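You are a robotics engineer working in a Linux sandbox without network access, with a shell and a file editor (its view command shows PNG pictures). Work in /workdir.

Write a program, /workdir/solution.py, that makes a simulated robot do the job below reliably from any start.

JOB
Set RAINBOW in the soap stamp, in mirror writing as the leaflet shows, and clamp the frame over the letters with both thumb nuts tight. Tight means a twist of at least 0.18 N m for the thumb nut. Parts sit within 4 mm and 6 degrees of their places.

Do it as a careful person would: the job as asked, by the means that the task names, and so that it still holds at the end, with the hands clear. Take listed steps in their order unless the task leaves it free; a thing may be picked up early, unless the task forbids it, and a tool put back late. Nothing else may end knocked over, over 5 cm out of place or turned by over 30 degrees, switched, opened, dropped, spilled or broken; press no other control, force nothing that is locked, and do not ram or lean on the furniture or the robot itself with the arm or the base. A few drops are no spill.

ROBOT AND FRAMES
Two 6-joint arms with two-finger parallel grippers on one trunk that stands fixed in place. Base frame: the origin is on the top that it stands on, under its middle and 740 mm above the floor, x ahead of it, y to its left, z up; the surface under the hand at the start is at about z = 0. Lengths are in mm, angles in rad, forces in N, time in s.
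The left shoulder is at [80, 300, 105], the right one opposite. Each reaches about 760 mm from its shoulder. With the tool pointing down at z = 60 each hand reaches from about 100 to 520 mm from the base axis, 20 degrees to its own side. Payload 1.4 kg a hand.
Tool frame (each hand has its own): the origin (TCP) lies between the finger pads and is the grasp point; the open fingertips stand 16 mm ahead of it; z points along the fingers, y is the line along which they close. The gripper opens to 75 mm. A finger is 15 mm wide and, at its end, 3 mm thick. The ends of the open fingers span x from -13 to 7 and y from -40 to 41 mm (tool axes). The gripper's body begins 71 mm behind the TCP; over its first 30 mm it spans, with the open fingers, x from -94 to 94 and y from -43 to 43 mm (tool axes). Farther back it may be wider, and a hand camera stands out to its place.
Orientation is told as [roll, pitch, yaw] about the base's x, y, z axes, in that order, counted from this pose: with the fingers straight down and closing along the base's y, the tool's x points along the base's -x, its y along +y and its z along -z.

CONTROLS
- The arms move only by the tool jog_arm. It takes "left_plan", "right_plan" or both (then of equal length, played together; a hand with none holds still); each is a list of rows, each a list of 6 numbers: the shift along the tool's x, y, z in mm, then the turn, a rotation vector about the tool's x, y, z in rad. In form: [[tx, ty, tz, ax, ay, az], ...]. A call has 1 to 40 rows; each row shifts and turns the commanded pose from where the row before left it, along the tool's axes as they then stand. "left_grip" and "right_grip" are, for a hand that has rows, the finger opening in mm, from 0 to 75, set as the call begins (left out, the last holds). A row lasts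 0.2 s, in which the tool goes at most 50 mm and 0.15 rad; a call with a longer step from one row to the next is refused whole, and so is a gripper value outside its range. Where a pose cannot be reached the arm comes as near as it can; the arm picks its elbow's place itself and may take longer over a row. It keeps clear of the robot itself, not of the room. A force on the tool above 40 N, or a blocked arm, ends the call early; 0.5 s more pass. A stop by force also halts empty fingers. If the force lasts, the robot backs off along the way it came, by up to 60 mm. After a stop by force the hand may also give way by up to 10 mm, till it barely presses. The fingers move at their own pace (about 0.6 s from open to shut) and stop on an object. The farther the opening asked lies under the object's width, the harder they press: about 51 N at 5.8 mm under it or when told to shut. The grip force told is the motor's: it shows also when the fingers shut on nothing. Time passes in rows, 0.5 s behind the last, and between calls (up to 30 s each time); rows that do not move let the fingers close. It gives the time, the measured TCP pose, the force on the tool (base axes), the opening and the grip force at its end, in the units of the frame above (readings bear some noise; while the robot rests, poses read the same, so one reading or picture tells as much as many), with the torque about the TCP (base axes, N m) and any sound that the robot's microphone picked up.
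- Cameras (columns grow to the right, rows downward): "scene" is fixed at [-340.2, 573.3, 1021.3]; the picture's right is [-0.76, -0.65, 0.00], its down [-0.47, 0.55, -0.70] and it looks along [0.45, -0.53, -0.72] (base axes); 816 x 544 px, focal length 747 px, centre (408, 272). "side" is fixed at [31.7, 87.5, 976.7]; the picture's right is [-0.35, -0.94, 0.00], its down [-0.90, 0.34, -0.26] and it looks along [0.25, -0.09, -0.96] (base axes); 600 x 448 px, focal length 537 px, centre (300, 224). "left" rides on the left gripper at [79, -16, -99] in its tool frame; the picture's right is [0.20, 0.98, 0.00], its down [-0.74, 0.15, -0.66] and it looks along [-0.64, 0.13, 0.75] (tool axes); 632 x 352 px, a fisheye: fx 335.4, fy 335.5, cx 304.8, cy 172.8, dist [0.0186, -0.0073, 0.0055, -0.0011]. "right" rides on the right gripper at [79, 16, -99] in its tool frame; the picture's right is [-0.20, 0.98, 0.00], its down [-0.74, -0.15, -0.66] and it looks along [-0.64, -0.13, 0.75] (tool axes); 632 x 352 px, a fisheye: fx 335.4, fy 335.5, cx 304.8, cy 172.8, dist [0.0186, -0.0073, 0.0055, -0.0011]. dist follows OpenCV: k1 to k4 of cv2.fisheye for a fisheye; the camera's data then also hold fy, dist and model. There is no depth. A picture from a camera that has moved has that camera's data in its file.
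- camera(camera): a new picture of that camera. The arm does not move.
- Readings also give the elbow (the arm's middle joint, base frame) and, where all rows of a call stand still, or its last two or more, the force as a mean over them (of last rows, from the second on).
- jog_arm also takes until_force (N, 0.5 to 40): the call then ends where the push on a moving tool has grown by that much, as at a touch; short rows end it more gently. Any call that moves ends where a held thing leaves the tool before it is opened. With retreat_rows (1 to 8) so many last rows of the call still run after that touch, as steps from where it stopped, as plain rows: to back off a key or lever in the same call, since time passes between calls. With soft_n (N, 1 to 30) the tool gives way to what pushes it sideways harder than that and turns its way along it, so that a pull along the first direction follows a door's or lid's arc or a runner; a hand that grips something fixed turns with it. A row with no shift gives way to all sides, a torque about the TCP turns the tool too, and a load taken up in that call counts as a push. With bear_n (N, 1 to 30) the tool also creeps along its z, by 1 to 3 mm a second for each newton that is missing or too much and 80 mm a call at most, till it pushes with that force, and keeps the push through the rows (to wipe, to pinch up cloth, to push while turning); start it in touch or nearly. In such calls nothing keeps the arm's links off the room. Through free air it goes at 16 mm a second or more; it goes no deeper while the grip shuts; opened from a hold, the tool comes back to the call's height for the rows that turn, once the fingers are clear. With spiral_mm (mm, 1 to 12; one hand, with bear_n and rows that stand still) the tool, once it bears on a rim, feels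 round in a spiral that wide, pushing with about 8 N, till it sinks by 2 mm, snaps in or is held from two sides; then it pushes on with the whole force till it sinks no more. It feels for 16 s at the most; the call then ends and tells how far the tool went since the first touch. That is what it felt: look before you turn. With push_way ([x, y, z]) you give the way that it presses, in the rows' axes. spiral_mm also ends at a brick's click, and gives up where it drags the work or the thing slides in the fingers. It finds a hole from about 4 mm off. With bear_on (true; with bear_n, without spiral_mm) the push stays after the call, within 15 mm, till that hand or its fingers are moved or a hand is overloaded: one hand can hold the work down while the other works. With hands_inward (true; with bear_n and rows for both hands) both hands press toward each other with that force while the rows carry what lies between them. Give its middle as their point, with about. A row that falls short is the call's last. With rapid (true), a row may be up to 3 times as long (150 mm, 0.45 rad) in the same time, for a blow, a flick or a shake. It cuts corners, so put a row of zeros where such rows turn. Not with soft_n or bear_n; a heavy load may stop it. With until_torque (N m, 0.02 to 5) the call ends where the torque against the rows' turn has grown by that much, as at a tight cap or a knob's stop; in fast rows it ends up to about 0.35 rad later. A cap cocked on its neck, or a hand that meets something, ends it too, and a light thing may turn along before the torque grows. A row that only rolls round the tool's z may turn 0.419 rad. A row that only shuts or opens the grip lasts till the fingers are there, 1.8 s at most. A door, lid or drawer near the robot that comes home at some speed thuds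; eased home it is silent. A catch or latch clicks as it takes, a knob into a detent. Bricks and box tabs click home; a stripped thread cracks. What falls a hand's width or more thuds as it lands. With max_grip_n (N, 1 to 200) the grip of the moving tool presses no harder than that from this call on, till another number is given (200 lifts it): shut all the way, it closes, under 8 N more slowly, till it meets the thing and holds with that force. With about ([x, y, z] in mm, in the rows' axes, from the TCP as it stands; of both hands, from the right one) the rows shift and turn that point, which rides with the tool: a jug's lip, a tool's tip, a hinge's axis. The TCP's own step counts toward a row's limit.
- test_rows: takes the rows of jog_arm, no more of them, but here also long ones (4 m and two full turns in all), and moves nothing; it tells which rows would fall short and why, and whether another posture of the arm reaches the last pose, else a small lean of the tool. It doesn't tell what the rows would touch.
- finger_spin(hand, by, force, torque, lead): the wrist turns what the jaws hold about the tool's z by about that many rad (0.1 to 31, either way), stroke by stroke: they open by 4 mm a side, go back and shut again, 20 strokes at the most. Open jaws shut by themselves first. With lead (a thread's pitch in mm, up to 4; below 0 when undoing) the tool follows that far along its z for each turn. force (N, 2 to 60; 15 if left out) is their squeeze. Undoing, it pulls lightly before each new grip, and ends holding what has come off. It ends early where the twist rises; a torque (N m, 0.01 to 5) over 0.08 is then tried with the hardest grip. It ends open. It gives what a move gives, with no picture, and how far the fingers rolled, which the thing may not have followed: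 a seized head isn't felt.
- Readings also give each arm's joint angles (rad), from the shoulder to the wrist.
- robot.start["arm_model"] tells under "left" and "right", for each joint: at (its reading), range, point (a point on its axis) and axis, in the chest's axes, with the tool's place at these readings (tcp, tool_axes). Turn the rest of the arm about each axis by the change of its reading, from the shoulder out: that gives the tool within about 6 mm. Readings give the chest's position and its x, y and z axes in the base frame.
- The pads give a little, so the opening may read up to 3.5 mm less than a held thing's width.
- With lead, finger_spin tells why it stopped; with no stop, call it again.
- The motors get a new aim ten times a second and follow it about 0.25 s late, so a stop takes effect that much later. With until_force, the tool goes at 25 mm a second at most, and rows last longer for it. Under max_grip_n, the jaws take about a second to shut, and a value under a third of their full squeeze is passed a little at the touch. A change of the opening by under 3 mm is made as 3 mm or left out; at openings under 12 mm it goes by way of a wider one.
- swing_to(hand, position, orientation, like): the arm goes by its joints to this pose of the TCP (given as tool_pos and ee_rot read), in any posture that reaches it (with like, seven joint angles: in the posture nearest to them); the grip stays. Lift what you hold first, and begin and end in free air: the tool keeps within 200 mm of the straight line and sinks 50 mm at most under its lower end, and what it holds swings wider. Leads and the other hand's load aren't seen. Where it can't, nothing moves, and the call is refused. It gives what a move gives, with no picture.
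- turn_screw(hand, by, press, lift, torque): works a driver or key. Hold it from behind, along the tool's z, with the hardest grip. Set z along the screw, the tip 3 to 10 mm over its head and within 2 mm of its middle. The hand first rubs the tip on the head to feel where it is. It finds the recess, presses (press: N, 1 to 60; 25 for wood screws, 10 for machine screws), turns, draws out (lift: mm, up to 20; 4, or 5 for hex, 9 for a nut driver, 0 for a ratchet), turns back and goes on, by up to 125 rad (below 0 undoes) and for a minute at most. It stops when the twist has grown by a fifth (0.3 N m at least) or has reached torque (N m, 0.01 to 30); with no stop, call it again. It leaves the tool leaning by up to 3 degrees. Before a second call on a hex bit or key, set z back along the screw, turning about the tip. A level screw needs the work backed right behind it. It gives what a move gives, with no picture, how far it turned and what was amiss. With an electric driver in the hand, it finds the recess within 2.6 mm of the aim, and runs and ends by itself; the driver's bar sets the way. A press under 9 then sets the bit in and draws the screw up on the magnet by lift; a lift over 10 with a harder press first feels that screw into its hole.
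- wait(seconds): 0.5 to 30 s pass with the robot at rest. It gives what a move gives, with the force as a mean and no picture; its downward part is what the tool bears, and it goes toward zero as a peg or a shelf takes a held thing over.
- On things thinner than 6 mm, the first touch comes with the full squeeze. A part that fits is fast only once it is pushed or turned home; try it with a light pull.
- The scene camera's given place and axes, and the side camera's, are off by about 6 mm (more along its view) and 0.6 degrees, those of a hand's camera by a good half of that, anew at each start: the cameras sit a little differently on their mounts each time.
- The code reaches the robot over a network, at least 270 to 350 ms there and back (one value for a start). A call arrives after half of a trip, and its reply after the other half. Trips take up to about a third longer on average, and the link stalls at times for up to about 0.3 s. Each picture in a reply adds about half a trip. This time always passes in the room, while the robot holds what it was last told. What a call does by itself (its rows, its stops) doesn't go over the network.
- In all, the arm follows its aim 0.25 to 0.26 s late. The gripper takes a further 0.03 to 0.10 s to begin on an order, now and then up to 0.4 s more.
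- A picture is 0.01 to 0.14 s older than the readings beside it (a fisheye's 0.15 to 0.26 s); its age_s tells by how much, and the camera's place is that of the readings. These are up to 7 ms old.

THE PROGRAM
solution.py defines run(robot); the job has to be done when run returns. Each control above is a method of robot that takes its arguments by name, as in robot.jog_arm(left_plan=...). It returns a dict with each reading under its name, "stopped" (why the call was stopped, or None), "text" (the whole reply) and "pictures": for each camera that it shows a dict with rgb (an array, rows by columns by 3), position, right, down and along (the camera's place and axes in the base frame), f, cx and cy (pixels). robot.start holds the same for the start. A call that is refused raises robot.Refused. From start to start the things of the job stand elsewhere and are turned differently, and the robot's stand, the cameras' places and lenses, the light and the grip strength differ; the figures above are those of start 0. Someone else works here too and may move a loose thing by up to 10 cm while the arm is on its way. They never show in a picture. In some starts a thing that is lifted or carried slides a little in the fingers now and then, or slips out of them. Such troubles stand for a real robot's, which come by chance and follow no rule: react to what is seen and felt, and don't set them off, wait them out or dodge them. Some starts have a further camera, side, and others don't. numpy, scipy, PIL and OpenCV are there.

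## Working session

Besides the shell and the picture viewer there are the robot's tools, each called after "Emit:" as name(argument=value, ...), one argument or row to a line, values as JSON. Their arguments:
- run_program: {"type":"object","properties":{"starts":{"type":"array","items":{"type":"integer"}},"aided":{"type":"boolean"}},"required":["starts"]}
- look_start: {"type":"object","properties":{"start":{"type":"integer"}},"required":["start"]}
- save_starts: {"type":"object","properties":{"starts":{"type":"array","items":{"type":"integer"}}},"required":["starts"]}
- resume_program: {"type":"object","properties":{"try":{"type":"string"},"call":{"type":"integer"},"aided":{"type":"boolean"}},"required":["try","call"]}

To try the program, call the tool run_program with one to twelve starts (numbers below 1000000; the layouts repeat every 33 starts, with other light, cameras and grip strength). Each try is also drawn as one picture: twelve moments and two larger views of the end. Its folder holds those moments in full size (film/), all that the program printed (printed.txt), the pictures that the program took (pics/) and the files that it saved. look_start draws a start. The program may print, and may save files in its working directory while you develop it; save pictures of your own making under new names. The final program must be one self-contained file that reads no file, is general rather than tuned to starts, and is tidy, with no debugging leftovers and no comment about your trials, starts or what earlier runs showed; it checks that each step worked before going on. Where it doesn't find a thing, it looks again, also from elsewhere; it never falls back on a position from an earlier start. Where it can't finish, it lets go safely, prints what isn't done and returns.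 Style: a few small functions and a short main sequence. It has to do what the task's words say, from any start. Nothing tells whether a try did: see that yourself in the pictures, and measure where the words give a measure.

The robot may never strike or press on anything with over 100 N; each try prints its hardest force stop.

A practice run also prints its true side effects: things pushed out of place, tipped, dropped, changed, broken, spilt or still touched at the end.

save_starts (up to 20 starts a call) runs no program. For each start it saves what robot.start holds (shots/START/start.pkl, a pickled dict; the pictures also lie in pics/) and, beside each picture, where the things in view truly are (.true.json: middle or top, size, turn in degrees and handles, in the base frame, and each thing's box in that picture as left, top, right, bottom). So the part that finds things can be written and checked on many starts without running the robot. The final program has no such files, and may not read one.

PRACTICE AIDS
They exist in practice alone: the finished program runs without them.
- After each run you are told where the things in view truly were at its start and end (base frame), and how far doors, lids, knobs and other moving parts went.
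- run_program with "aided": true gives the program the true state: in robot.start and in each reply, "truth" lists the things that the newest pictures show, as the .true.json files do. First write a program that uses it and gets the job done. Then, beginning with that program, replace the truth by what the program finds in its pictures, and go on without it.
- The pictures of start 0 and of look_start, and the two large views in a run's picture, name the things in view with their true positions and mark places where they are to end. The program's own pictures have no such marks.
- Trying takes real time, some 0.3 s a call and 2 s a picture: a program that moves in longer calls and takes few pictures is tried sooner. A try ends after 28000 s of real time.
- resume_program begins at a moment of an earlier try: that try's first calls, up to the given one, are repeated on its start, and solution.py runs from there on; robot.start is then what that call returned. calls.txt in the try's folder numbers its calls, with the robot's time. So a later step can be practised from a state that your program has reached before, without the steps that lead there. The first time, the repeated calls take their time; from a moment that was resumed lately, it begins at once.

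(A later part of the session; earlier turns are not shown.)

```bash
cd /workdir; wc solution.py; awk 'length>120' solution.py | wc -l; cat w/final.py; sed -n 1,400p solution.py
```

```text
 1620 10376 80490 solution.py
25
# builds the final solution.py: no debug part, no note() statements
import ast,glob,sys
src=''.join(open(f).read() for f in sorted(glob.glob('/workdir/src/[a-y]_*.py')))
lines=src.split('\n');drop=set()
for n in ast.walk(ast.parse(src)):
    if isinstance(n,ast.Expr) and isinstance(n.value,ast.Call) and getattr(n.value.func,'id','')=='note':
        drop|=set(range(n.lineno-1,n.end_lineno))
out='\n'.join(l for i,l in enumerate(lines) if i not in drop)
ast.parse(out);assert 'note(' not in out and 'truth' not in out
open(sys.argv[1] if len(sys.argv)>1 else '/workdir/solution.py','w').write(out)
print(len(out.split('\n')),'lines')
"""Sets RAINBOW in the soap stamp, lays the frame over the letters and tightens both thumb nuts.

Models of the parts are fitted to the hand cameras' pictures. One filter keeps the parts' poses together with the arms'
own errors, so every picture also calibrates the arms. Each part is taken, measured in the fingers, fitted by touch and
looked at in its place; a step that fails begins anew with finding the part. Lengths are in mm, angles in rad.
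"""
import functools
import itertools
from contextlib import suppress

import cv2
import numpy as np
from scipy import ndimage
from scipy.spatial import ConvexHull
from scipy.spatial.transform import Rotation

X, Y, Z = np.eye(3)
DEG = np.pi / 180


# ---------------------------------------------------------------- geometry

def pose(place=(0, 0, 0), turn=(0, 0, 0)):
    """4x4 poses from places and rotation vectors; leading axes broadcast."""
    place, turn = np.broadcast_arrays(np.asarray(place, float), np.asarray(turn, float))
    out = np.zeros(place.shape[:-1] + (4, 4))
    out[..., :3, :3] = Rotation.from_rotvec(turn.reshape(-1, 3).copy()).as_matrix().reshape(turn.shape + (3,))
    out[..., :3, 3], out[..., 3, 3] = place, 1
    return out


def turn(axis, angle):
    return pose(turn=np.multiply.outer(angle, axis))


def twist(six):
    return pose(six[..., :3], six[..., 3:])


def untwist(m):
    return np.concatenate([m[..., :3, 3], Rotation.from_matrix(m[..., :3, :3]).as_rotvec()], -1)


def grid(*axes):
    return np.stack(np.meshgrid(*axes, indexing="ij"), -1).reshape(-1, len(axes)).astype(float)


def carry(m, points):
    return points @ np.swapaxes(m[..., :3, :3], -1, -2) + m[..., None, :3, 3]


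def between(a, b, steps):
    """Poses on the straight way from a (left out) to b."""
    return a @ twist(np.linspace(0, 1, steps + 1)[1:, None] * untwist(inv(a) @ b))


def alike(a, b, distance, angle):
    change = untwist(inv(a) @ b)
    return norm(change[:3]) < distance and norm(change[3:]) < angle


inv, norm = np.linalg.inv, np.linalg.norm
DOWN = turn(Y, np.pi)


# ---------------------------------------------------------------- kinematics

LINKS = pose([(0, 0, 0), (20, 0, 0), (0, 0, 264), (-60, 0, 245), (0, 0, 74), (0, 0, 0), (44, 0, 166.25)])
AXES = [Z, Y, Y, Y, X, Z]
LOW, HIGH = np.array([(-2.5, -1.536, 0.35, -1.536, -1.536, -2.059), (2.5, 2.059, 3.054, 1.536, 1.536, 2.059)])


def forward(q, joints=6):
    """The tool's pose in the arm's own frame, or that of one of its links."""
    m = np.eye(4)
    for i in range(joints):
        m = m @ LINKS[i] @ turn(AXES[i], q[..., i])
    return m @ LINKS[joints]


def inverse(m):
    """The joint angles for poses in the arm's own frame, elbow up."""
    x, y, z = np.moveaxis((m @ inv(LINKS[6]))[..., :3, 3], -1, 0)
    swing = np.arctan2(y, x)
    r = turn(Z, -swing) @ m
    pitch = np.arctan2(r[..., 0, 2], r[..., 2, 2]) % (2 * np.pi)
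    out, up = np.hypot(x, y) - 20 - 74 * np.sin(pitch), z - 74 * np.cos(pitch)
    upper, fore = 264, np.hypot(60, 245)
    bend = np.arccos(np.clip((out ** 2 + up ** 2 - upper ** 2 - fore ** 2) / (2 * upper * fore), -1, 1))
    shoulder = np.arctan2(out, up) - np.arctan2(fore * np.sin(bend), upper + fore * np.cos(bend))
    elbow = bend + np.arctan2(60, 245)
    return np.stack([swing, shoulder, elbow, pitch - shoulder - elbow,
                     np.arcsin(np.clip(-r[..., 1, 2], -1, 1)), np.arctan2(r[..., 1, 0], r[..., 1, 1])], -1)


# ---------------------------------------------------------------- shapes

def box(x, y, low, high):
    return grid((-x / 2, x / 2), (-y / 2, y / 2), (low, high))


def disc(radius, low, high, x=0, sides=16):
    angle, z = grid(np.arange(sides) * 2 * np.pi / sides, (low, high)).T
    return np.c_[x + radius * np.cos(angle), radius * np.sin(angle), z]


def unit(v):
    return v / (norm(v, axis=-1, keepdims=True) + 1e-12)


def depth(solid, points):
    """How far points lie outside a convex solid that is given by its planes."""
    return (points @ solid[:, :3].T + solid[:, 3]).max(-1)


def edge_samples(corners, step):
    """Rows of (point, tangent, normal of one face, normal of the other) along a convex solid's edges."""
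    hull, rows = ConvexHull(corners), []
    for i, j in ((i, j) for i, near in enumerate(hull.neighbors) for j in near if i < j):
        left, right = hull.equations[[i, j], :3]
        a, b = corners[np.intersect1d(*hull.simplices[[i, j]])]
        count = max(1, round(norm(b - a) / step)) if left @ right < 0.999 else 0
        rows += [(a + (b - a) * (k + 0.75) / (count + 0.5), unit(b - a), left, right) for k in range(count)]
    return np.array(rows)


def face_samples(corners, step):
    """Rows of (point, normal) spread evenly over a convex solid."""
    hull = ConvexHull(corners)
    a, b, c = np.swapaxes(corners[hull.simplices], 0, 1)
    share = np.cumsum(np.r_[0, norm(np.cross(b - a, c - a), axis=1) / 2 / step ** 2])
    n = np.arange(0.5, share[-1])
    face, part = np.divmod(np.interp(n, share, np.arange(len(share))), 1)
    k, u, v = face.astype(int), np.sqrt(part)[:, None], (n * 0.618 % 1)[:, None]
    return np.stack([a[k] + u * (b[k] - a[k] + v * (c[k] - b[k])), hull.equations[k, :3]], 1)


class Shape:
    """A rigid body of convex parts. `patches` paint the faces inside them in another colour."""

    def __init__(self, colour, parts, step, holes=(), patches=(), rests=(np.eye(4),), rounding=0.0):
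        planes = lambda corners: np.unique(ConvexHull(corners).equations.round(6), axis=0)
        self.colour, self.parts, self.step, self.rounding = colour, parts, step, rounding
        self.corners = np.vstack(parts)
        self.solids = [planes(part) for part in parts]
        self.middle = (self.corners.min(0) + self.corners.max(0)) / 2
        self.radius = norm(self.corners - self.middle, axis=1).max()
        self.skin = self.exposed([face_samples(part, step) for part in parts])
        self.outline = edge_samples(self.corners, step * 1.5)
        self.edges = self.exposed([edge_samples(part, min(step / 2, 4)) for part in parts])
        self.edges[:, 0] -= rounding * unit(self.edges[:, 2] + self.edges[:, 3])
        for hole in holes:
            rim = edge_samples(hole, 3)
            rim[:, 2:] = np.where(abs(rim[:, 2:, 2:]) > 0.9, rim[:, 2:], 0)
            self.edges = np.vstack([self.edges, rim[rim[:, 2:, 2].any(1)]])
        self.paint = np.full(len(self.skin), COLOURS.index(colour))
        for other, patch in patches:
            self.paint[depth(planes(patch), self.skin[:, 0]) < 0.1] = COLOURS.index(other)
        self.pale = np.isin(self.paint, [COLOURS.index("white"), COLOURS.index("wood")])
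        self.rests = self.grounded(np.array(rests))

    def distance(self, points):
        """About how far points lie outside the shape."""
        return np.min([depth(solid, points) for solid in self.solids], 0)

    def bottom(self, poses):
        return carry(poses, self.corners)[..., 2].min(-1)

    def grounded(self, poses, level=0):
        """The poses, shifted up or down until the shape touches that level."""
        return pose(np.multiply.outer(level - self.bottom(poses), Z)) @ poses

    def exposed(self, samples):
        """Drops the samples of each part that touch another part."""
        return np.vstack([rows[np.all([(depth(solid, rows[:, 0]) > 0.05) | (i == j)
                                       for j, solid in enumerate(self.solids)], 0)] for i, rows in enumerate(samples)])


HUES = dict(red=(0.37, 0.275), orange=(0.235, 0.335), yellow=(0.075, 0.37), green=(-0.235, 0.18), teal=(-0.21, -0.06),
            blue=(-0.08, -0.21), purple=(0.12, -0.11), brass=(0.14, 0.32), wood=(0.06, 0.135), grey=(0, 0.035))
WOOD = np.float32([125, 98, 68])
COLOURS = [*HUES, "white", "black", "beech"]

LETTERS = dict(R=("red", 13), A=("orange", 14), I=("yellow", 10), N=("green", 14), B=("teal", 13), O=("blue", 14),
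               W=("purple", 17))
TALL, FLOOR, DECK, POCKET, STUD, STUD_TOP = 29, 17, 22, 98, 88, 40


def block_shape(colour, width):
    rests = [np.eye(4), turn(X, np.pi)] + [turn(axis, side * angle * DEG) for axis, angle in ((Y, 90), (X, 100))
                                           for side in (1, -1)]
    return Shape(colour, [box(width, 20, 6, TALL), box(width, 28, 0, 6)], 3.6, rests=rests, rounding=0.2,
                 patches=[("white", box(20, 22, TALL, TALL + 1))])


@functools.cache
def fingers(opening):
    """Both fingers in the tool's frame, from their cross-sections."""
    cuts = [(16, (-5, 4.2), (0, 2.2)), (8, (-13, 5.8), (0, 4.2)), (-10.4, (-29.3, 5.8), (0.9, 7.6)),
            (-50.4, (-65.3, 5.8), (3.4, 24.2))]
    cuts = [grid(x, y, [z]) + Y * opening / 2 for z, x, y in cuts]
    shape = Shape("black", [np.vstack(pair) * (1, side, 1) for pair in zip(cuts, cuts[1:]) for side in (1, -1)], 6)
    shape.outline = shape.edges = shape.edges[shape.edges[:, 0, 2] > -42]
    return shape


@functools.cache
def hand_points(opening):
    """Points on the hand's outside in the tool's frame: fingers, their carriers, body, camera and wrist."""
    parts = [box(96, opening + 80, -72, -52) - 42 * X, box(102, 94, -101, -72) - 43 * X,
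             box(34, 66, -125, -86) + 80 * X, disc(38, -250, -101, -44, 8)]
    parts = fingers(opening).parts + parts
    return np.vstack(parts + [edge_samples(part, np.interp(part[:, 2].min(), (-70, -10), (25, 3)))[:, 0] for part in parts])


HAND_HULL = hand_points(34)[ConvexHull(hand_points(34)).vertices]
WINDOW = box(99, 21.7, 0, 8)
STAMP = Shape("white", [box(210, 44, 0, DECK)] + [disc(2.7, DECK, STUD_TOP, x, 8) for x in (-STUD, STUD)], 11,
              holes=[box(POCKET, 29.2, FLOOR, DECK)])
BRACKETS = Shape("black", [box(30, 67, 0, 12) + x * X for x in (-102, 102)], 20)
FRAME = Shape("black", [box(204, 40, 0, 8)], 9, holes=[WINDOW], patches=[("wood", WINDOW)])
NUT = Shape("brass", [disc(12.5, 0, 12)], 3.6, rounding=0.35, patches=[("black", disc(2.5, 0, 12))])
RACK = Shape("beech", [box(216, 44, 0, 12)], 11)
PALM = Shape("black", [box(102, 150, -101, -54) - 43 * X], 40)
TRUNK = Shape("black", [disc(50, 0, 90), disc(30, 90, 600)], 60)
FOOT = Shape("black", [box(76, 204, 0, 10), disc(36, 10, 80), disc(20, 80, 190)], 40)


# ---------------------------------------------------------------- pictures

def hue(rgb):
    r, g, b = np.moveaxis(rgb / (rgb.sum(-1, keepdims=True) + 6), -1, 0)
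    return np.stack([(r - g) / 2 ** 0.5, (r + g - 2 * b) / 6 ** 0.5], -1)


def ramp(value, start, end):
    return np.clip((value - start) / (end - start), 0, 1)


def colour_maps(rgb, cast):
    """For each of COLOURS, how well each pixel fits it. The wooden top, of about the hue `cast`, is the white balance."""
    rgb = cv2.GaussianBlur(rgb, (0, 0), 0.6)
    glare = ramp(rgb[..., 0], 238, 248) * ramp(rgb[..., 1] - rgb[..., 2], 20, 35)
    wood = np.float32((norm(hue(rgb) - cast, axis=-1) < 0.04) & (rgb.sum(-1) > 110))[..., None]
    mean = ((rgb * wood).sum((0, 1)) + 1000 * WOOD) / (wood.sum() + 1000)
    top = (cv2.blur(rgb * wood, (91, 91)) + 0.05 * mean) / (cv2.blur(wood, (91, 91))[..., None] + 0.05)
    tint, light = hue(rgb * WOOD / mean), rgb.sum(-1) / top.sum(-1)
    centres = dict(HUES, wood=hue(top * WOOD / mean))
    far = np.array([((tint - np.float32(centre)) ** 2).sum(-1) for centre in centres.values()])
    maps = np.exp((far.min(0) - far) / 0.0015)
    maps = dict(zip(HUES, maps / maps.sum(0)))
    maps["yellow"], maps["brass"] = (np.maximum(maps[one] + 0.6 * maps[other], glare)
                                     for one, other in (("yellow", "brass"), ("brass", "yellow")))
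    pale = maps["wood"] * ramp(light, 1.5, 1.9)
    maps["wood"] = maps["wood"] - pale
    maps["white"] = cv2.morphologyEx(maps["grey"] * ramp(light, 0.7, 1.1) + pale, cv2.MORPH_CLOSE, np.ones((3, 3)))
    maps["black"] = (maps["grey"] + maps["wood"] * ramp(light, 0.5, 0.35)) * ramp(light, 1.15, 0.85)
    maps["beech"] = maps["wood"] * ramp(light, 1.05, 1.2)
    return np.float32(list(maps.values()))


CONTRASTS = np.float32([(0.58, 0.58, 0.58), (1.4, -1.4, 0), (0.8, 0.8, -1.6)]).T


def line_maps(rgb):
    """For each of eight directions, how near each pixel is to a clear edge that runs that way (0 to 1)."""
    level = cv2.GaussianBlur(rgb, (0, 0), 0.9) @ CONTRASTS
    down, right = np.gradient(level, axis=(0, 1)) / np.sqrt(level[..., :1].clip(0) + 30)
    doubled = ((down - 1j * right) ** 2).sum(-1)
    strength, maps = np.minimum(np.sqrt(abs(doubled)) * 1.2, 1) ** 2, []
    for angle in np.arange(8) * np.pi / 4:
        near = np.float32(strength * np.exp(3 * np.cos(np.angle(doubled) - angle) - 3))
        for _ in range(8):
            near = np.maximum(near, 0.75 * cv2.dilate(near, None))
        maps.append(cv2.GaussianBlur(near, (0, 0), 1))
    return np.array(maps)


def camera_pose(picture):
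    axes = np.transpose([picture["right"], picture["down"], picture["along"]])
    return pose(picture["position"], Rotation.from_matrix(axes).as_rotvec())


class View:
    """A fisheye picture. place(x) is the camera's pose for the estimator's state x."""

    def __init__(self, picture, place, cast):
        self.rgb, self.place = np.float32(picture["rgb"]), place
        self.focal = np.array([picture["f"], picture["fy"]])
        self.centre, self.bend = np.array([picture["cx"], picture["cy"]]), picture["dist"]
        self.maps, self.lines = colour_maps(self.rgb, cast), line_maps(self.rgb)
        self.bare = self.maps[COLOURS.index("wood")].copy()
        self.dull = self.maps[[COLOURS.index(name) for name in ("wood", "grey", "white")]].sum(0).clip(0, 1)
        self.rays = self.pixel_rays()
        self.free = np.pad(np.full(np.subtract(self.rays.shape[:2], 2), 1e4, np.float32), 1)
        self.layers, self.seen = {}, set()
        self.focus(None)

    def stretch(self, angle):
        return angle * np.polyval([*self.bend[::-1], 1], angle ** 2)

    def project(self, points):
        off = np.hypot(points[..., :1], points[..., 1:2]) + 1e-9
        return points[..., :2] * (self.stretch(np.arctan2(off, points[..., 2:])) / off) * self.focal + self.centre

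    def pixel_rays(self):
        """The line of sight of every second pixel."""
        flat = (np.stack(np.indices(self.rgb.shape[:2])[::-1, ::2, ::2], -1) + 0.5 - self.centre) / self.focal
        angles = np.linspace(0, 1.5, 400)
        angle = np.interp(norm(flat, axis=-1, keepdims=True), self.stretch(angles), angles)
        return np.float32(np.concatenate([unit(flat) * np.sin(angle), np.cos(angle)], -1))

    def pixels(self, points):
        """Rows and columns of points in the camera's frame, and whether nothing known hides them."""
        at = (self.project(points) + 0.5).astype(int)
        row, column = at[..., 1].clip(0, self.rgb.shape[0] - 1), at[..., 0].clip(0, self.rgb.shape[1] - 1)
        return row, column, np.einsum("...i,...i", points, points) < self.near[row // 2, column // 2] ** 2

    def sample(self, at):
        flat = np.float32(at).reshape(len(at), -1, 2)
        return cv2.remap(self.rgb, flat, None, cv2.INTER_LINEAR).reshape(at.shape[:-1] + (3,))

    def draw(self, key, shape, place, margin):
        """Notes how far away a shape, grown by the margin, stands in each pixel."""
        layer = self.layers[key] = self.free.copy()
        for part, solid in zip(shape.parts, shape.solids):
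            corners = carry(place, part)
            middle = corners.mean(0)
            sine = (norm(corners - middle, axis=1).max() + 2 * margin) / norm(middle)
            cone = self.rays @ unit(middle) > (np.sqrt(1 - sine ** 2) if sine < 1 else -1)
            hit = first_hit(solid @ inv(place) - (0, 0, 0, margin), np.zeros(3), self.rays[cone])
            layer[cone] = np.minimum(layer[cone], hit)

    def focus(self, key, shaded=False):
        """From now on, everything drawn but this counts as hiding what lies behind it.
        In the hand's shade, pale faces may look like wood."""
        self.shade = 0.85 * shaded
        self.near = np.min([self.free] + [layer for other, layer in self.layers.items() if other is not key], 0)


def first_hit(solid, eye, rays):
    """After how many of its lengths each ray from the eye enters a convex solid; inf if never."""
    rate = rays @ solid[:, :3].T + 1e-12
    cross = -(solid[:, :3] @ eye + solid[:, 3]) / rate
    enter, leave = np.where(rate < 0, cross, 0).max(1), np.where(rate > 0, cross, np.inf).min(1)
    return np.where(enter < leave, enter, np.inf)


def faces(eye, points, normals):
    return eye @ normals.T - (points * normals).sum(1)


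def match(view, shape, poses):
    """For poses in the camera's frame: how well the shape's colours fill its outline and stop there (-1 to 1),
    and the share of it that is in sight."""
    eye = inv(poses)[:, :3, 3]
    points, normals = np.swapaxes(shape.skin, 0, 1)
    facing = faces(eye, points, normals).clip(0)
    row, column, clear = view.pixels(carry(poses, points))
    seen = facing * clear
    fill = np.maximum(view.maps[shape.paint, row, column], shape.pale * view.shade * view.dull[row, column])
    inside = (seen * fill).sum(1) / (seen.sum(1) + 1e-6)
    points, _, left, right = np.swapaxes(shape.outline, 0, 1)
    row, column, clear = view.pixels(carry(poses, points + (left + right) * shape.step * 0.5))
    brink = clear * (faces(eye, points, left) * faces(eye, points, right) < 0)
    outside = (brink * view.maps[COLOURS.index(shape.colour), row, column]).sum(1) / (brink.sum(1) + 1)
    return inside - outside, seen.sum(1) / (facing.sum(1) + 1e-6)


def showing(edges, eye):
    """Which edges face the eye; blunt ones show only as part of the outline."""
    points, _, left, right = np.swapaxes(edges, 0, 1)
    one, other = faces(eye, points, left) > 0, faces(eye, points, right) > 0
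    return np.where((left * right).sum(1) > 0.6, one != other, one | other)


def merit(view, shape, poses):
    """How well both the colours and the edges of a shape fit at these poses in the camera's frame."""
    fit, share = match(view, shape, poses)
    edges = shape.edges[::1 + len(shape.edges) // 160]
    points = carry(poses, edges[:, 0])
    way = view.project(carry(poses, edges[:, 0] + edges[:, 1])) - view.project(points)
    slant = np.round(np.arctan2(way[..., 1], way[..., 0]) * 8 / np.pi).astype(int) % 8
    row, column, clear = view.pixels(points)
    shown = clear * showing(edges, inv(poses)[:, :3, 3])
    return (fit + (shown * view.lines[slant, row, column]).sum(1) / (shown.sum(1) + 5)) * share ** 0.25 / 2


def climb(view, shape, poses, vary, to_camera=np.eye(4), rounds=11, count=90):
    """The best fitting pose near the given ones, and its worth; vary(poses, random numbers) makes new ones."""
    for i in range(rounds + 1):
        worth = merit(view, shape, to_camera @ poses)
        best = poses[np.argsort(-worth)[:6]]
        poses = np.vstack([best, vary(best[np.arange(count) % len(best)], RANDOM.normal(0, 0.76 ** i, (count, 6)))])
    return best[0], worth.max()


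def nudge(poses, six, shape):
    """Shifts poses and turns them about the shape's middle, in the axes that they are given in."""
    middles = carry(poses, shape.middle[None])[..., 0, :]
```

```bash
cd /workdir; sed -n 400,830p solution.py
```

```text
    middles = carry(poses, shape.middle[None])[..., 0, :]
    return pose(middles + six[..., :3], six[..., 3:]) @ pose(-middles) @ poses


def resting(shape, spots, count):
    """Random resting poses with the shape's middle over one of the spots; it stands upright in many."""
    rests = shape.rests[RANDOM.integers(-2, len(shape.rests), count).clip(0)]
    turns = np.outer(RANDOM.uniform(-np.pi, np.pi, count), Z)
    centred = pose(-carry(rests, shape.middle[None])[:, 0] * (1, 1, 0)) @ rests
    return pose(spots[RANDOM.integers(len(spots), size=count)], turns) @ centred


def leaning(view, to_camera, shape, place):
    """The best fitting pose of a shape that is tilted out of a resting pose, and its worth."""
    def vary(poses, six):
        poses = nudge(poses, six * (2, 2, 2, 0.15, 0.15, 0.15), shape)
        return shape.grounded(poses, shape.bottom(poses).clip(0, shape.bottom(place)))

    tilted, worth = climb(view, shape, place[None], vary, to_camera, 14)
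    return tilted, (worth - 0.06) * (tilted[2, :3] @ place[2, :3] < 0.985)


def search(view, camera, shape, spots):
    """The best fitting poses of a shape over the given spots of the top, with their worth. A block may also lean."""
    to_camera, found, tilted = inv(camera), [], []
    shows = cv2.blur(view.maps[COLOURS.index(shape.colour)], (int(shape.step * 3),) * 2) > 0.4
    shows &= cv2.blur(view.bare, (int(shape.radius + 60),) * 2) > 0.15
    row, column, clear = view.pixels(carry(to_camera, spots + Z * shape.middle[2]))
    spots = spots[shows[row, column] & clear]
    if len(spots) < 3:
        return found
    poses = resting(shape, spots, 500 * int(np.clip(len(spots) / 20, 3, 12)))
    fit, share = np.hstack([match(view, shape, to_camera @ some) for some in np.split(poses, len(poses) // 500)])
    worth = fit * np.sqrt(share)
    poses = poses[np.argsort(-worth)][:(worth > 0.25).sum()]
    steps = shape.step * np.array([1, 1, 0, 0, 0, 1.5 / shape.radius])
    while len(poses) and len(found) < 6:
        middles, upright = carry(poses, shape.middle[None])[:, 0], poses[:, 2, 2] > 0.9
        close = (norm(middles - middles[0], axis=1) < max(25, shape.radius * 0.4)) & (upright == upright[0])
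        place, worth = climb(view, shape, poses[close][:200], lambda m, six: nudge(m, six * steps, shape), to_camera)
        found.append((place, worth))
        if len(shape.rests) > 1 and worth > (0.42 if upright[0] else 0.48):
            tilted.append(leaning(view, to_camera, shape, place))
        poses = poses[~close]
    return sorted(found + tilted, key=lambda item: -item[1])


def visible_edges(view, shape, place, height):
    """Points and tangents of the edges that show with the shape at this place in the camera's frame.
    height(points) tells how far its points lie over the top, which hides the lowest edges."""
    eye = inv(place)[:3, 3]
    points, tangents = shape.edges[:, 0], shape.edges[:, 1]
    keep = showing(shape.edges, eye) & (height(points) > 2.5) & view.pixels(carry(place, points))[2]
    for solid in shape.solids:
        keep &= first_hit(solid + (0, 0, 0, 0.8), eye, points - eye) > 1
    return points[keep], tangents[keep]


def edge_offsets(view, at, across, reach):
    """How far from each pixel, along its normal, the nearest clear edge lies, and how strong it is."""
    offsets = np.arange(-reach - 1.5, reach + 1.6, 0.5)
    along = np.multiply.outer([-1.2, 0, 1.2], across[:, ::-1] * (1, -1))
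    strips = view.sample(at[:, None, None] + offsets[:, None, None] * across[:, None, None] + along.swapaxes(0, 1)[:, None])
    level = strips.mean(2) @ CONTRASTS
    slope = level[:, 3:-1] - level[:, 1:-3] + (level[:, 4:] - level[:, :-4]) / 2
    strength = norm(slope, axis=-1) / np.sqrt(level[:, 2:-2, 0] + 30)
    before, here, after, offsets = strength[:, :-2], strength[:, 1:-1], strength[:, 2:], offsets[3:-3]
    peak = here * ((here >= before) & (here > after))
    best = np.arange(len(at)), (np.minimum(peak, 3 + peak / 5) * np.exp(-(offsets / reach) ** 2)).argmax(1)
    fine = (before - after)[best] / ((before + after - 2 * here)[best] - 1e-9)
    return offsets[best[1]] + fine.clip(-1, 1) / 4, peak[best]


def edge_terms(view, shape, place, points, tangents, reach):
    """The normal equations for the twist that lays these edge points on the picture's edges, and the share
    of them that lie on one. Rounded edges make the shape's size, and so its distance, uncertain."""
    at = view.project(carry(place, points))
    across = unit(view.project(carry(place, points + tangents * 0.1)) - at)[:, ::-1] * (-1, 1)
    offset, strength = edge_offsets(view, at, across, reach)
    rate = ((view.project(carry(place @ twist(np.eye(6) * 1e-3), points)) - at) * across).sum(-1) * 1e3
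    weight = (strength / 2 - 0.3).clip(0, 1) / (1 + (3 * offset / reach) ** 2)
    weight *= 2 * min(1, 40 / (weight.sum() + 1e-9))
    farther = place[:3, 3] @ place[:3, :3] @ rate[:3] * shape.rounding ** 2 / 3.5
    unexplained = np.eye(len(at)) - np.outer(farther, weight * farther) / (1 + weight @ farther ** 2)
    offset = unexplained @ offset
    return rate * weight @ unexplained @ rate.T, rate @ (weight * offset), np.mean((strength > 1) & (abs(offset) < 0.9))


RANDOM = np.random.default_rng(0)


# ---------------------------------------------------------------- belief and arms

class Trouble(Exception):
    """A step did not work out. The cost is how many attempts that counts for."""
    cost = 1


class Blocked(Trouble):
    """The robot's own body is in the way; nothing has moved."""
    cost = 0.2


class Lost(Trouble):
    """A thing was searched for in vain."""
    cost = 5


class Belief:
    """One Gaussian over all that is not known exactly (a Kalman filter), in parts of six numbers."""

    def __init__(self):
        self.x, self.cov = np.zeros(0), np.zeros((0, 0))

    def add(self, sigma, mean=0):
        self.x, self.cov = np.pad(self.x, (0, 6)), np.pad(self.cov, (0, 6))
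        part = slice(len(self.x) - 6, len(self.x))
        self.reset(part, sigma)
        self.x[part] = mean
        return part

    def reset(self, part, sigma, keep=0.0):
        self.x[part] *= keep
        self.cov[part] *= keep
        self.cov[:, part] *= keep
        self.cov[part, part] += (1 - keep ** 2) * np.diag(np.square(sigma))

    def loosen(self, part, sigma):
        self.cov[part, part] += np.diag(np.square(sigma))

    def linearise(self, place, x):
        places = place(x + np.eye(len(x) + 1, len(x)) * 1e-4)
        return places[-1], untwist(inv(places[-1]) @ places[:-1]).T * 1e4

    def weigh(self, x, rate, firmness, pull):
        """The state and covariance after a measurement with these normal equations, linearised at x,
        and how surprising it is."""
        spread = rate @ self.cov @ rate.T
        mix = inv(np.eye(6) + firmness @ spread)
        push, gain = mix @ (pull + firmness @ rate @ (x - self.x)), self.cov @ rate.T
        cov = self.cov - gain @ mix @ firmness @ gain.T
        return self.x + gain @ push, (cov + cov.T) / 2, push @ spread @ push


FRICTION = np.array([9, 19, 18, 19, 20, 16]) * 1e-3    # how far each joint trails its aim
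LOADED = np.array([0, 5.5, 0, 0, 0, 0]) * 1e-5    # and how much farther for each mm of reach beyond 280
BACKLASH = np.array([3.5, 1.7, 0, 2.6, 2.6, 1.7]) * 1e-3
SAG = np.array([0, 2, 1, 0, 0, 0]) * 1e-3
JITTER = np.array([1.3, 1.3, 1.3, 2, 2, 2]) * 1e-3


class Arm:
    """Moves an arm by its true pose: the readings, corrected by errors that the belief learns from pictures."""

    def __init__(self, robot, side, belief):
        self.robot, self.side, self.belief = robot, side, belief
        self.sign = 1 if side == "right" else -1
        self.mirror = np.array([self.sign, 1, 1, 1, self.sign, self.sign])
        self.base = pose((60, -300 * self.sign, 105))
        self.offsets = belief.add(np.array([0.5, 0.7, 0.9, 3, 2.5, 3.5]) * DEG, np.array([0, 0.4, 0.3, 0, 0, 0]) * DEG)
        self.footing = belief.add([1.5, 2, 2.5, 0.008, 0.01, 0.004], [-2, 0, 4, 0, -DEG, 0])
        self.lens = belief.add([2.5, 2.5, 4.5, 0.005, 0.005, 0.005])
        self.jitter = belief.add(JITTER)
        self.aim, self.adrift, self.held, self.casts = None, True, None, []
        self.band, self.sag, self.short = FRICTION + BACKLASH, SAG, 0
        self.read(robot.start)
        self.first, self.mount = self.q, inv(self.base @ forward(self.q)) @ camera_pose(robot.start["pictures"][side])

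    def read(self, reply):
        self.reply, self.opening = reply, reply[self.side + "_opening"]
        turned = Rotation.from_euler("xyz", reply[self.side + "_ee_rot"]).as_rotvec()
        self.locate(pose(reply[self.side + "_tool_pos"], turned) @ DOWN)

    def locate(self, reading):
        q = inverse(inv(self.base) @ reading)
        self.aim = q if self.aim is None else self.aim
        self.q = q - BACKLASH * np.tanh((self.aim - q) / 0.006)

    def origin(self, x):
        """The arm's own frame. Whatever the joints' offsets, the tool starts near where it is read."""
        read, shifted = (forward(self.first + offsets)[..., :3, 3] for offsets in (0, x[..., self.offsets]))
        return self.base @ pose(read) @ twist(x[..., self.footing]) @ pose(-shifted)

    def tool(self, q=None, x=None):
        q, x = self.q if q is None else q, self.belief.x if x is None else x
        return self.origin(x) @ forward(q + x[..., self.offsets] + x[..., self.jitter])

    def pose(self, x=None):
        return self.tool(x=x)

    def solve(self, places):
        x = self.belief.x
        return inverse(inv(self.origin(x)) @ places) - x[self.offsets] - x[self.jitter]

    def leeway(self, q):
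        """How far joint angles stay within their limits, with room for the aim to lead them."""
        return np.minimum(q - LOW, HIGH - q).min(-1) - 0.05

    def elbow_room(self, q):
        """About how much nearer the hand and its camera may come to the upper arm."""
        hand = hand_points(34)[hand_points(34)[:, 0] < 60]
        points = carry(inv(forward(q, 2)) @ forward(q), np.vstack([self.mount[:3, 3], hand]))
        apart = norm(points - points.clip(-LINKS[2, :3, 3], 0), axis=-1)
        return np.minimum(apart[:, 0] - 58, apart[:, 1:].min(1) - 43)

    def outward(self, place):
        """The level direction from the arm's foot to a pose."""
        return unit((place - self.base)[..., :3, 3] * (1, 1, 0))

    def raised(self, places, heights):
        """Joint angles for poses lifted straight up; the tool leans outward where the wrist needs that."""
        places = pose(np.multiply.outer(heights, Z)) @ places
        for _ in range(10):
            q = self.solve(places)
            over = np.maximum(q[..., 3] - HIGH[3] + 0.05, 0)[..., None]
            if over.max() < 0.005:
                break
            lean = np.stack([np.sin(q[..., 0]), -np.cos(q[..., 0]), 0 * q[..., 0]], -1) * np.minimum(over * 0.4, 0.15)
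            places = pose(places[..., :3, 3], lean) @ pose(-places[..., :3, 3]) @ places
        return q

    def rows(self, aims):
        """Rows for jog_arm that lead through these joint aims. Each makes up for the rounding of the one before."""
        aims = np.vstack([self.aim, aims])
        counts = np.ceil(abs(np.diff(aims, axis=0)) @ (0.55, 0.55, 0.5, 0.3, 0.25, 0.1) / 0.045
                         + 1e-6).clip(np.ceil(abs(np.diff(aims, axis=0)).sum(1) / 0.145))
        places = forward(np.vstack([aims[:1]] + [np.linspace(a, b, int(n) + 1)[1:] for a, b, n in zip(aims, aims[1:], counts)]))
        rows, sent = [], places[0]
        for place in places[1:]:
            rows.append([round(float(value), 1 if i < 3 else 4) for i, value in enumerate(untwist(inv(sent) @ place))])
            sent = sent @ twist(np.array(rows[-1]))
        self.aim = inverse(sent)
        return rows

    def play(self, aims, rest=2, grip=None, **options):
        aims = np.clip(aims, LOW + 0.003, HIGH - 0.003)
        rows = self.rows(aims) + [[0] * 6] * rest
        if grip is not None:
            options[self.side + "_grip"] = float(np.clip(grip, 0, 75))
        for i in range(0, len(rows), 40):
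            try:
                reply = self.robot.jog_arm(**{self.side + "_plan": rows[i:i + 40]}, **options)
            except self.robot.Refused as refusal:
                reply = dict(self.robot.wait(seconds=0.5), stopped=refusal)
            if reply["stopped"] or "short by" in reply["text"]:
                self.resume(reply)
                raise Trouble(f"the {self.side} arm was stopped: {reply['stopped'] or 'out of reach'}")
        self.read(reply)

    def resume(self, reply):
        """Takes up a reply after which the arm's aim is known only roughly."""
        self.aim, self.adrift, self.short = None, True, 0
        self.read(reply)

    def realign(self):
        """In free air: sets the aim to a known value again."""
        q, s = np.clip(self.q, LOW + 0.03, HIGH - 0.03), self.sign
        place = self.base @ forward(q)
        with suppress(self.robot.Refused):
            reply = self.robot.swing_to(hand=self.side, position=place[:3, 3].tolist(),
                                        orientation=Rotation.from_matrix((place @ DOWN)[:3, :3]).as_euler("xyz").tolist(),
                                        like=[s * q[0], q[1], 0, q[2], q[3], np.pi / 2 + s * q[4], s * q[5]])
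            self.aim, self.adrift = q, False
            self.read(reply)

    def friction(self, q):
        return self.band + LOADED * (norm(forward(q)[:2, 3]) - 280)

    def leading(self, path):
        """The aims that lead the joints along a path: each is ahead of it by the joint's friction."""
        lead, aims = self.aim + self.sag - self.q, []
        for before, q in zip(np.vstack([self.q, path]), path):
            band = self.friction(q)
            lead = np.clip(lead + 15 * (q - before), -band, band)
            aims.append(q + lead - self.sag)
        return np.clip(aims, LOW + 0.003, HIGH - 0.003)

    def manages(self, path):
        """Asks the robot whether the arm can follow a joint path without meeting the robot itself."""
        aims = self.leading(path)[::-1][::len(path) // 40 + 1][::-1]
        places = forward(np.vstack([self.aim, aims]))
        rows = untwist(inv(places[:-1]) @ places[1:]).round(4).tolist()
        with suppress(self.robot.Refused):
            return "short" not in self.robot.test_rows(**{self.side + "_plan": rows})["text"]

    def follow(self, path, **options):
        moving = abs(path[-1] - self.q) > 0.01
        self.play(self.leading(path), **options)
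        self.short = (path[-1] - self.q).clip(-0.015, 0.015) * moving

    def learn(self):
        """After a move through free air: corrects the joints' sag and friction by how far each fell short."""
        self.band = self.band + 0.075 * self.short * np.sign(self.aim + self.sag - self.q)
        self.sag, self.short = self.sag - 0.25 * self.short, 0

    def glide(self, *places, step=4, **options):
        """Moves the tool in straight lines through the poses, about step mm a row."""
        ways = [between(a, b, 1 + int(norm(untwist(inv(a) @ b) * (1, 1, 1, 60, 60, 60)) / step))
                for a, b in zip((self.tool(), *places), places)]
        self.follow(self.raised(np.vstack(ways), 0), **options)

    def settle(self, place):
        """In free air: corrects each joint's aim, by way of its friction, until the tool rests at a pose."""
        goal = self.raised(place, 0)
        self.learn()
        for _ in range(4):
            miss, lead = goal - self.q, self.aim + self.sag - self.q
            if alike(self.tool(), self.tool(goal), 0.8, 0.008):
                break
            lead = np.sign(miss) * np.maximum(np.sign(miss) * lead, 0.9 * self.friction(goal))
            self.play([np.where(abs(miss) > 0.0015, self.q + 0.8 * miss + lead - self.sag, self.aim)])

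    def grip(self, opening, force=200):
        """Sets the fingers; the arm stops pressing on anything."""
        self.follow([self.q], rest=9, grip=opening, max_grip_n=force)

    def view(self):
        picture = self.robot.camera(camera=self.side)["pictures"][self.side]
        self.locate(camera_pose(picture) @ inv(self.mount))
        self.belief.reset(self.jitter, JITTER, keep=0.6)
        self.casts.append(np.median(hue(np.float32(picture["rgb"][:120])), axis=(0, 1)))
        q = self.q
        return View(picture, lambda x: self.tool(q, x) @ self.mount @ twist(x[..., self.lens]), np.median(self.casts, axis=0))


# ---------------------------------------------------------------- things and looking

STROKES = dict(    # the letters that have a right way up, seen from above; a face spans -10 to 10 both ways
    R=[(6, -7), (6, 6), (3, 7), (-2, 7), (-5, 5), (-5, 2), (-2, 0), (6, -0.5), (-1, -0.5), (-5.5, -7)],
    A=[(-6, -6.5), (0, 6.5), (6, -6.5), (4.3, -2.7), (-4.3, -2.7)],
    B=[(6, 0.6), (-3, 0.6), (-5, 3.5), (-3, 6.5), (4, 7), (6, 5.5), (6, -5.5), (3, -7), (-3, -6.7), (-6, -3.5), (-3, 0.6)],
    W=[(-7, 6.3), (-3.6, -6.5), (0, 2.5), (3.6, -6.5), (7, 6.3)])
LOOSE, FLAT = np.array([40, 40, 2, 0.08, 0.08, 0.5]), np.array([40, 40, 0.3, 0.003, 0.003, 0.5])
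IN_HAND = np.array([1.2, 0.3, 1.2, 0.01, 0.03, 0.01])
STANDING = np.array([3, 3, 1, 0.006, 0.006, 0.12])
SEATS = dict(letter=([2.5, 3, 0.2, 0.004, 0.06, 0.06], [6, 2, 2, 0.1, 0.2, 0.2]),
             black=([1.5, 1.5, 4, 0.04, 0.03, 0.01], [4, 4, 7, 0.12, 0.08, 0.06]),
             brass=([1.5, 1.5, 2, 0.02, 0.02, 0], [3, 3, 3, 0.2, 0.2, 4]))
SHIFT = np.array([40, 40, 0, 0, 0, 1])
WOBBLE = np.array([1, 1, 1, 0.1, 0.1, 0.05])
FARTHEST = np.array([14, 14, 14, 0.3, 0.3, 0.3])
PROVEN = 0.66    # a thing that has fitted this well is no longer searched for
TOPPLED = 0.09    # what a block that lies or leans counts for less, since other things of its colour look like that
HALF_TURN = turn(Z, np.pi)


class Thing:
    """Something on the top or in a hand. It is `sure` while the pictures show it where it is thought to be."""

    def __init__(self, name, shape, belief, sigma=LOOSE):
        self.name, self.shape, self.belief, self.sigma = name, shape, belief, sigma
        self.part = belief.add(sigma)
        self.anchor, self.holder, self.sure, self.worth, self.upright = None, None, False, 0, 0
        self.grasp = None

    def put(self, anchor, sigma, holder=None):
        self.anchor, self.holder = anchor, holder
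        self.belief.reset(self.part, sigma)

    def forget(self):
        self.sure, self.worth = False, 0

    def local(self, x=None):
        return nudge(self.anchor, (self.belief.x if x is None else x)[..., self.part], self.shape)

    def pose(self, x=None):
        return self.holder.pose(x) @ self.local(x) if self.holder else self.local(x)

    def middle(self):
        return carry(self.pose(), self.shape.middle[None])[0]

    def toppled(self):
        return self.anchor is not None and self.pose()[2, 2] < 0.97

    def doubtful(self):
        return not self.sure or not self.holder and self.worth < (0.55 if self.shape is not STAMP else 0)


def track(view, thing, least=0.45, shaded=False):
    """Fits a thing near where it is thought to be and updates the belief.
    Tells whether it is there, or None if too little of it is in sight."""
    belief, shape = thing.belief, thing.shape
    relative = lambda x: inv(view.place(x)) @ thing.pose(x)
    x = belief.x
    place, rate = belief.linearise(relative, x)
    view.focus(thing, shaded)
    if match(view, shape, place[None])[1] < 0.15:
        return None
    root = np.linalg.cholesky(inv(inv(rate @ belief.cov @ rate.T + np.eye(6) * 1e-9) + np.diag(FARTHEST ** -2)))
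    guesses = place @ twist(RANDOM.normal(size=(400, 6)) @ root.T * np.linspace(0, 1.6, 400)[:, None])
    found, _ = climb(view, shape, guesses, lambda m, six: m @ twist(six @ root.T * 0.6))
    coarse = np.diag(np.repeat([1, shape.radius ** 2 / 9], 3))
    for reach in (0, 0, 3.5, 3, 2, 2):
        if reach:
            points, tangents = visible_edges(view, shape, place, lambda p: carry(thing.pose(x), p)[:, 2])
            if len(points) < 20:
                return None
            firmness, pull, support = edge_terms(view, shape, place, points, tangents, reach)
        else:
            firmness, pull = coarse, coarse @ untwist(inv(place) @ found)
        x, cov, surprise = belief.weigh(x, rate, firmness, pull)
        place, rate = belief.linearise(relative, x)
    (fit,), (share,) = match(view, shape, place[None])
    if fit < 0.3 or support < least or surprise > 30:
        return False if share > 0.5 else None
    belief.x, belief.cov = x, cov
    worth = merit(view, shape, place[None])[0] - TOPPLED * thing.toppled()
    thing.worth = max(thing.worth - 0.03 * share * (thing.worth < PROVEN), worth)
    return True


def absent(view, thing):
    """Whether the place of a thing is in sight, but does not show its colour."""
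    view.focus(thing)
    (fit,), (share,) = match(view, thing.shape, (inv(view.place(thing.belief.x)) @ thing.pose())[None])
    return share > 0.4 and fit < 0.15


def follow_slide(view, frame):
    """The held frame may slide along its length. Moves it to where its plain top is seen to end at the window."""
    place = inv(view.place(frame.belief.x)) @ frame.pose()
    end = np.sign(inv(place)[0, 3])
    slides = end * np.arange(13, -14, -0.5)
    at = view.project(carry(place, grid(end * WINDOW[-1, 0] + slides, np.arange(-7, 7, 0.5), [8]))).reshape(len(slides), -1, 2)
    shown = np.all((at > 0) & (at + 1 < view.rgb.shape[1::-1]), axis=(1, 2))
    level = ndimage.uniform_filter1d(view.sample(at), 5, 1) @ CONTRASTS
    plain = level[shown.argmax()].mean(0)
    for slide in slides[shown & (norm(level - plain, axis=-1).mean(1) > 0.22 * norm(plain))][:1]:
        frame.anchor = frame.anchor @ pose(slide * X)
```

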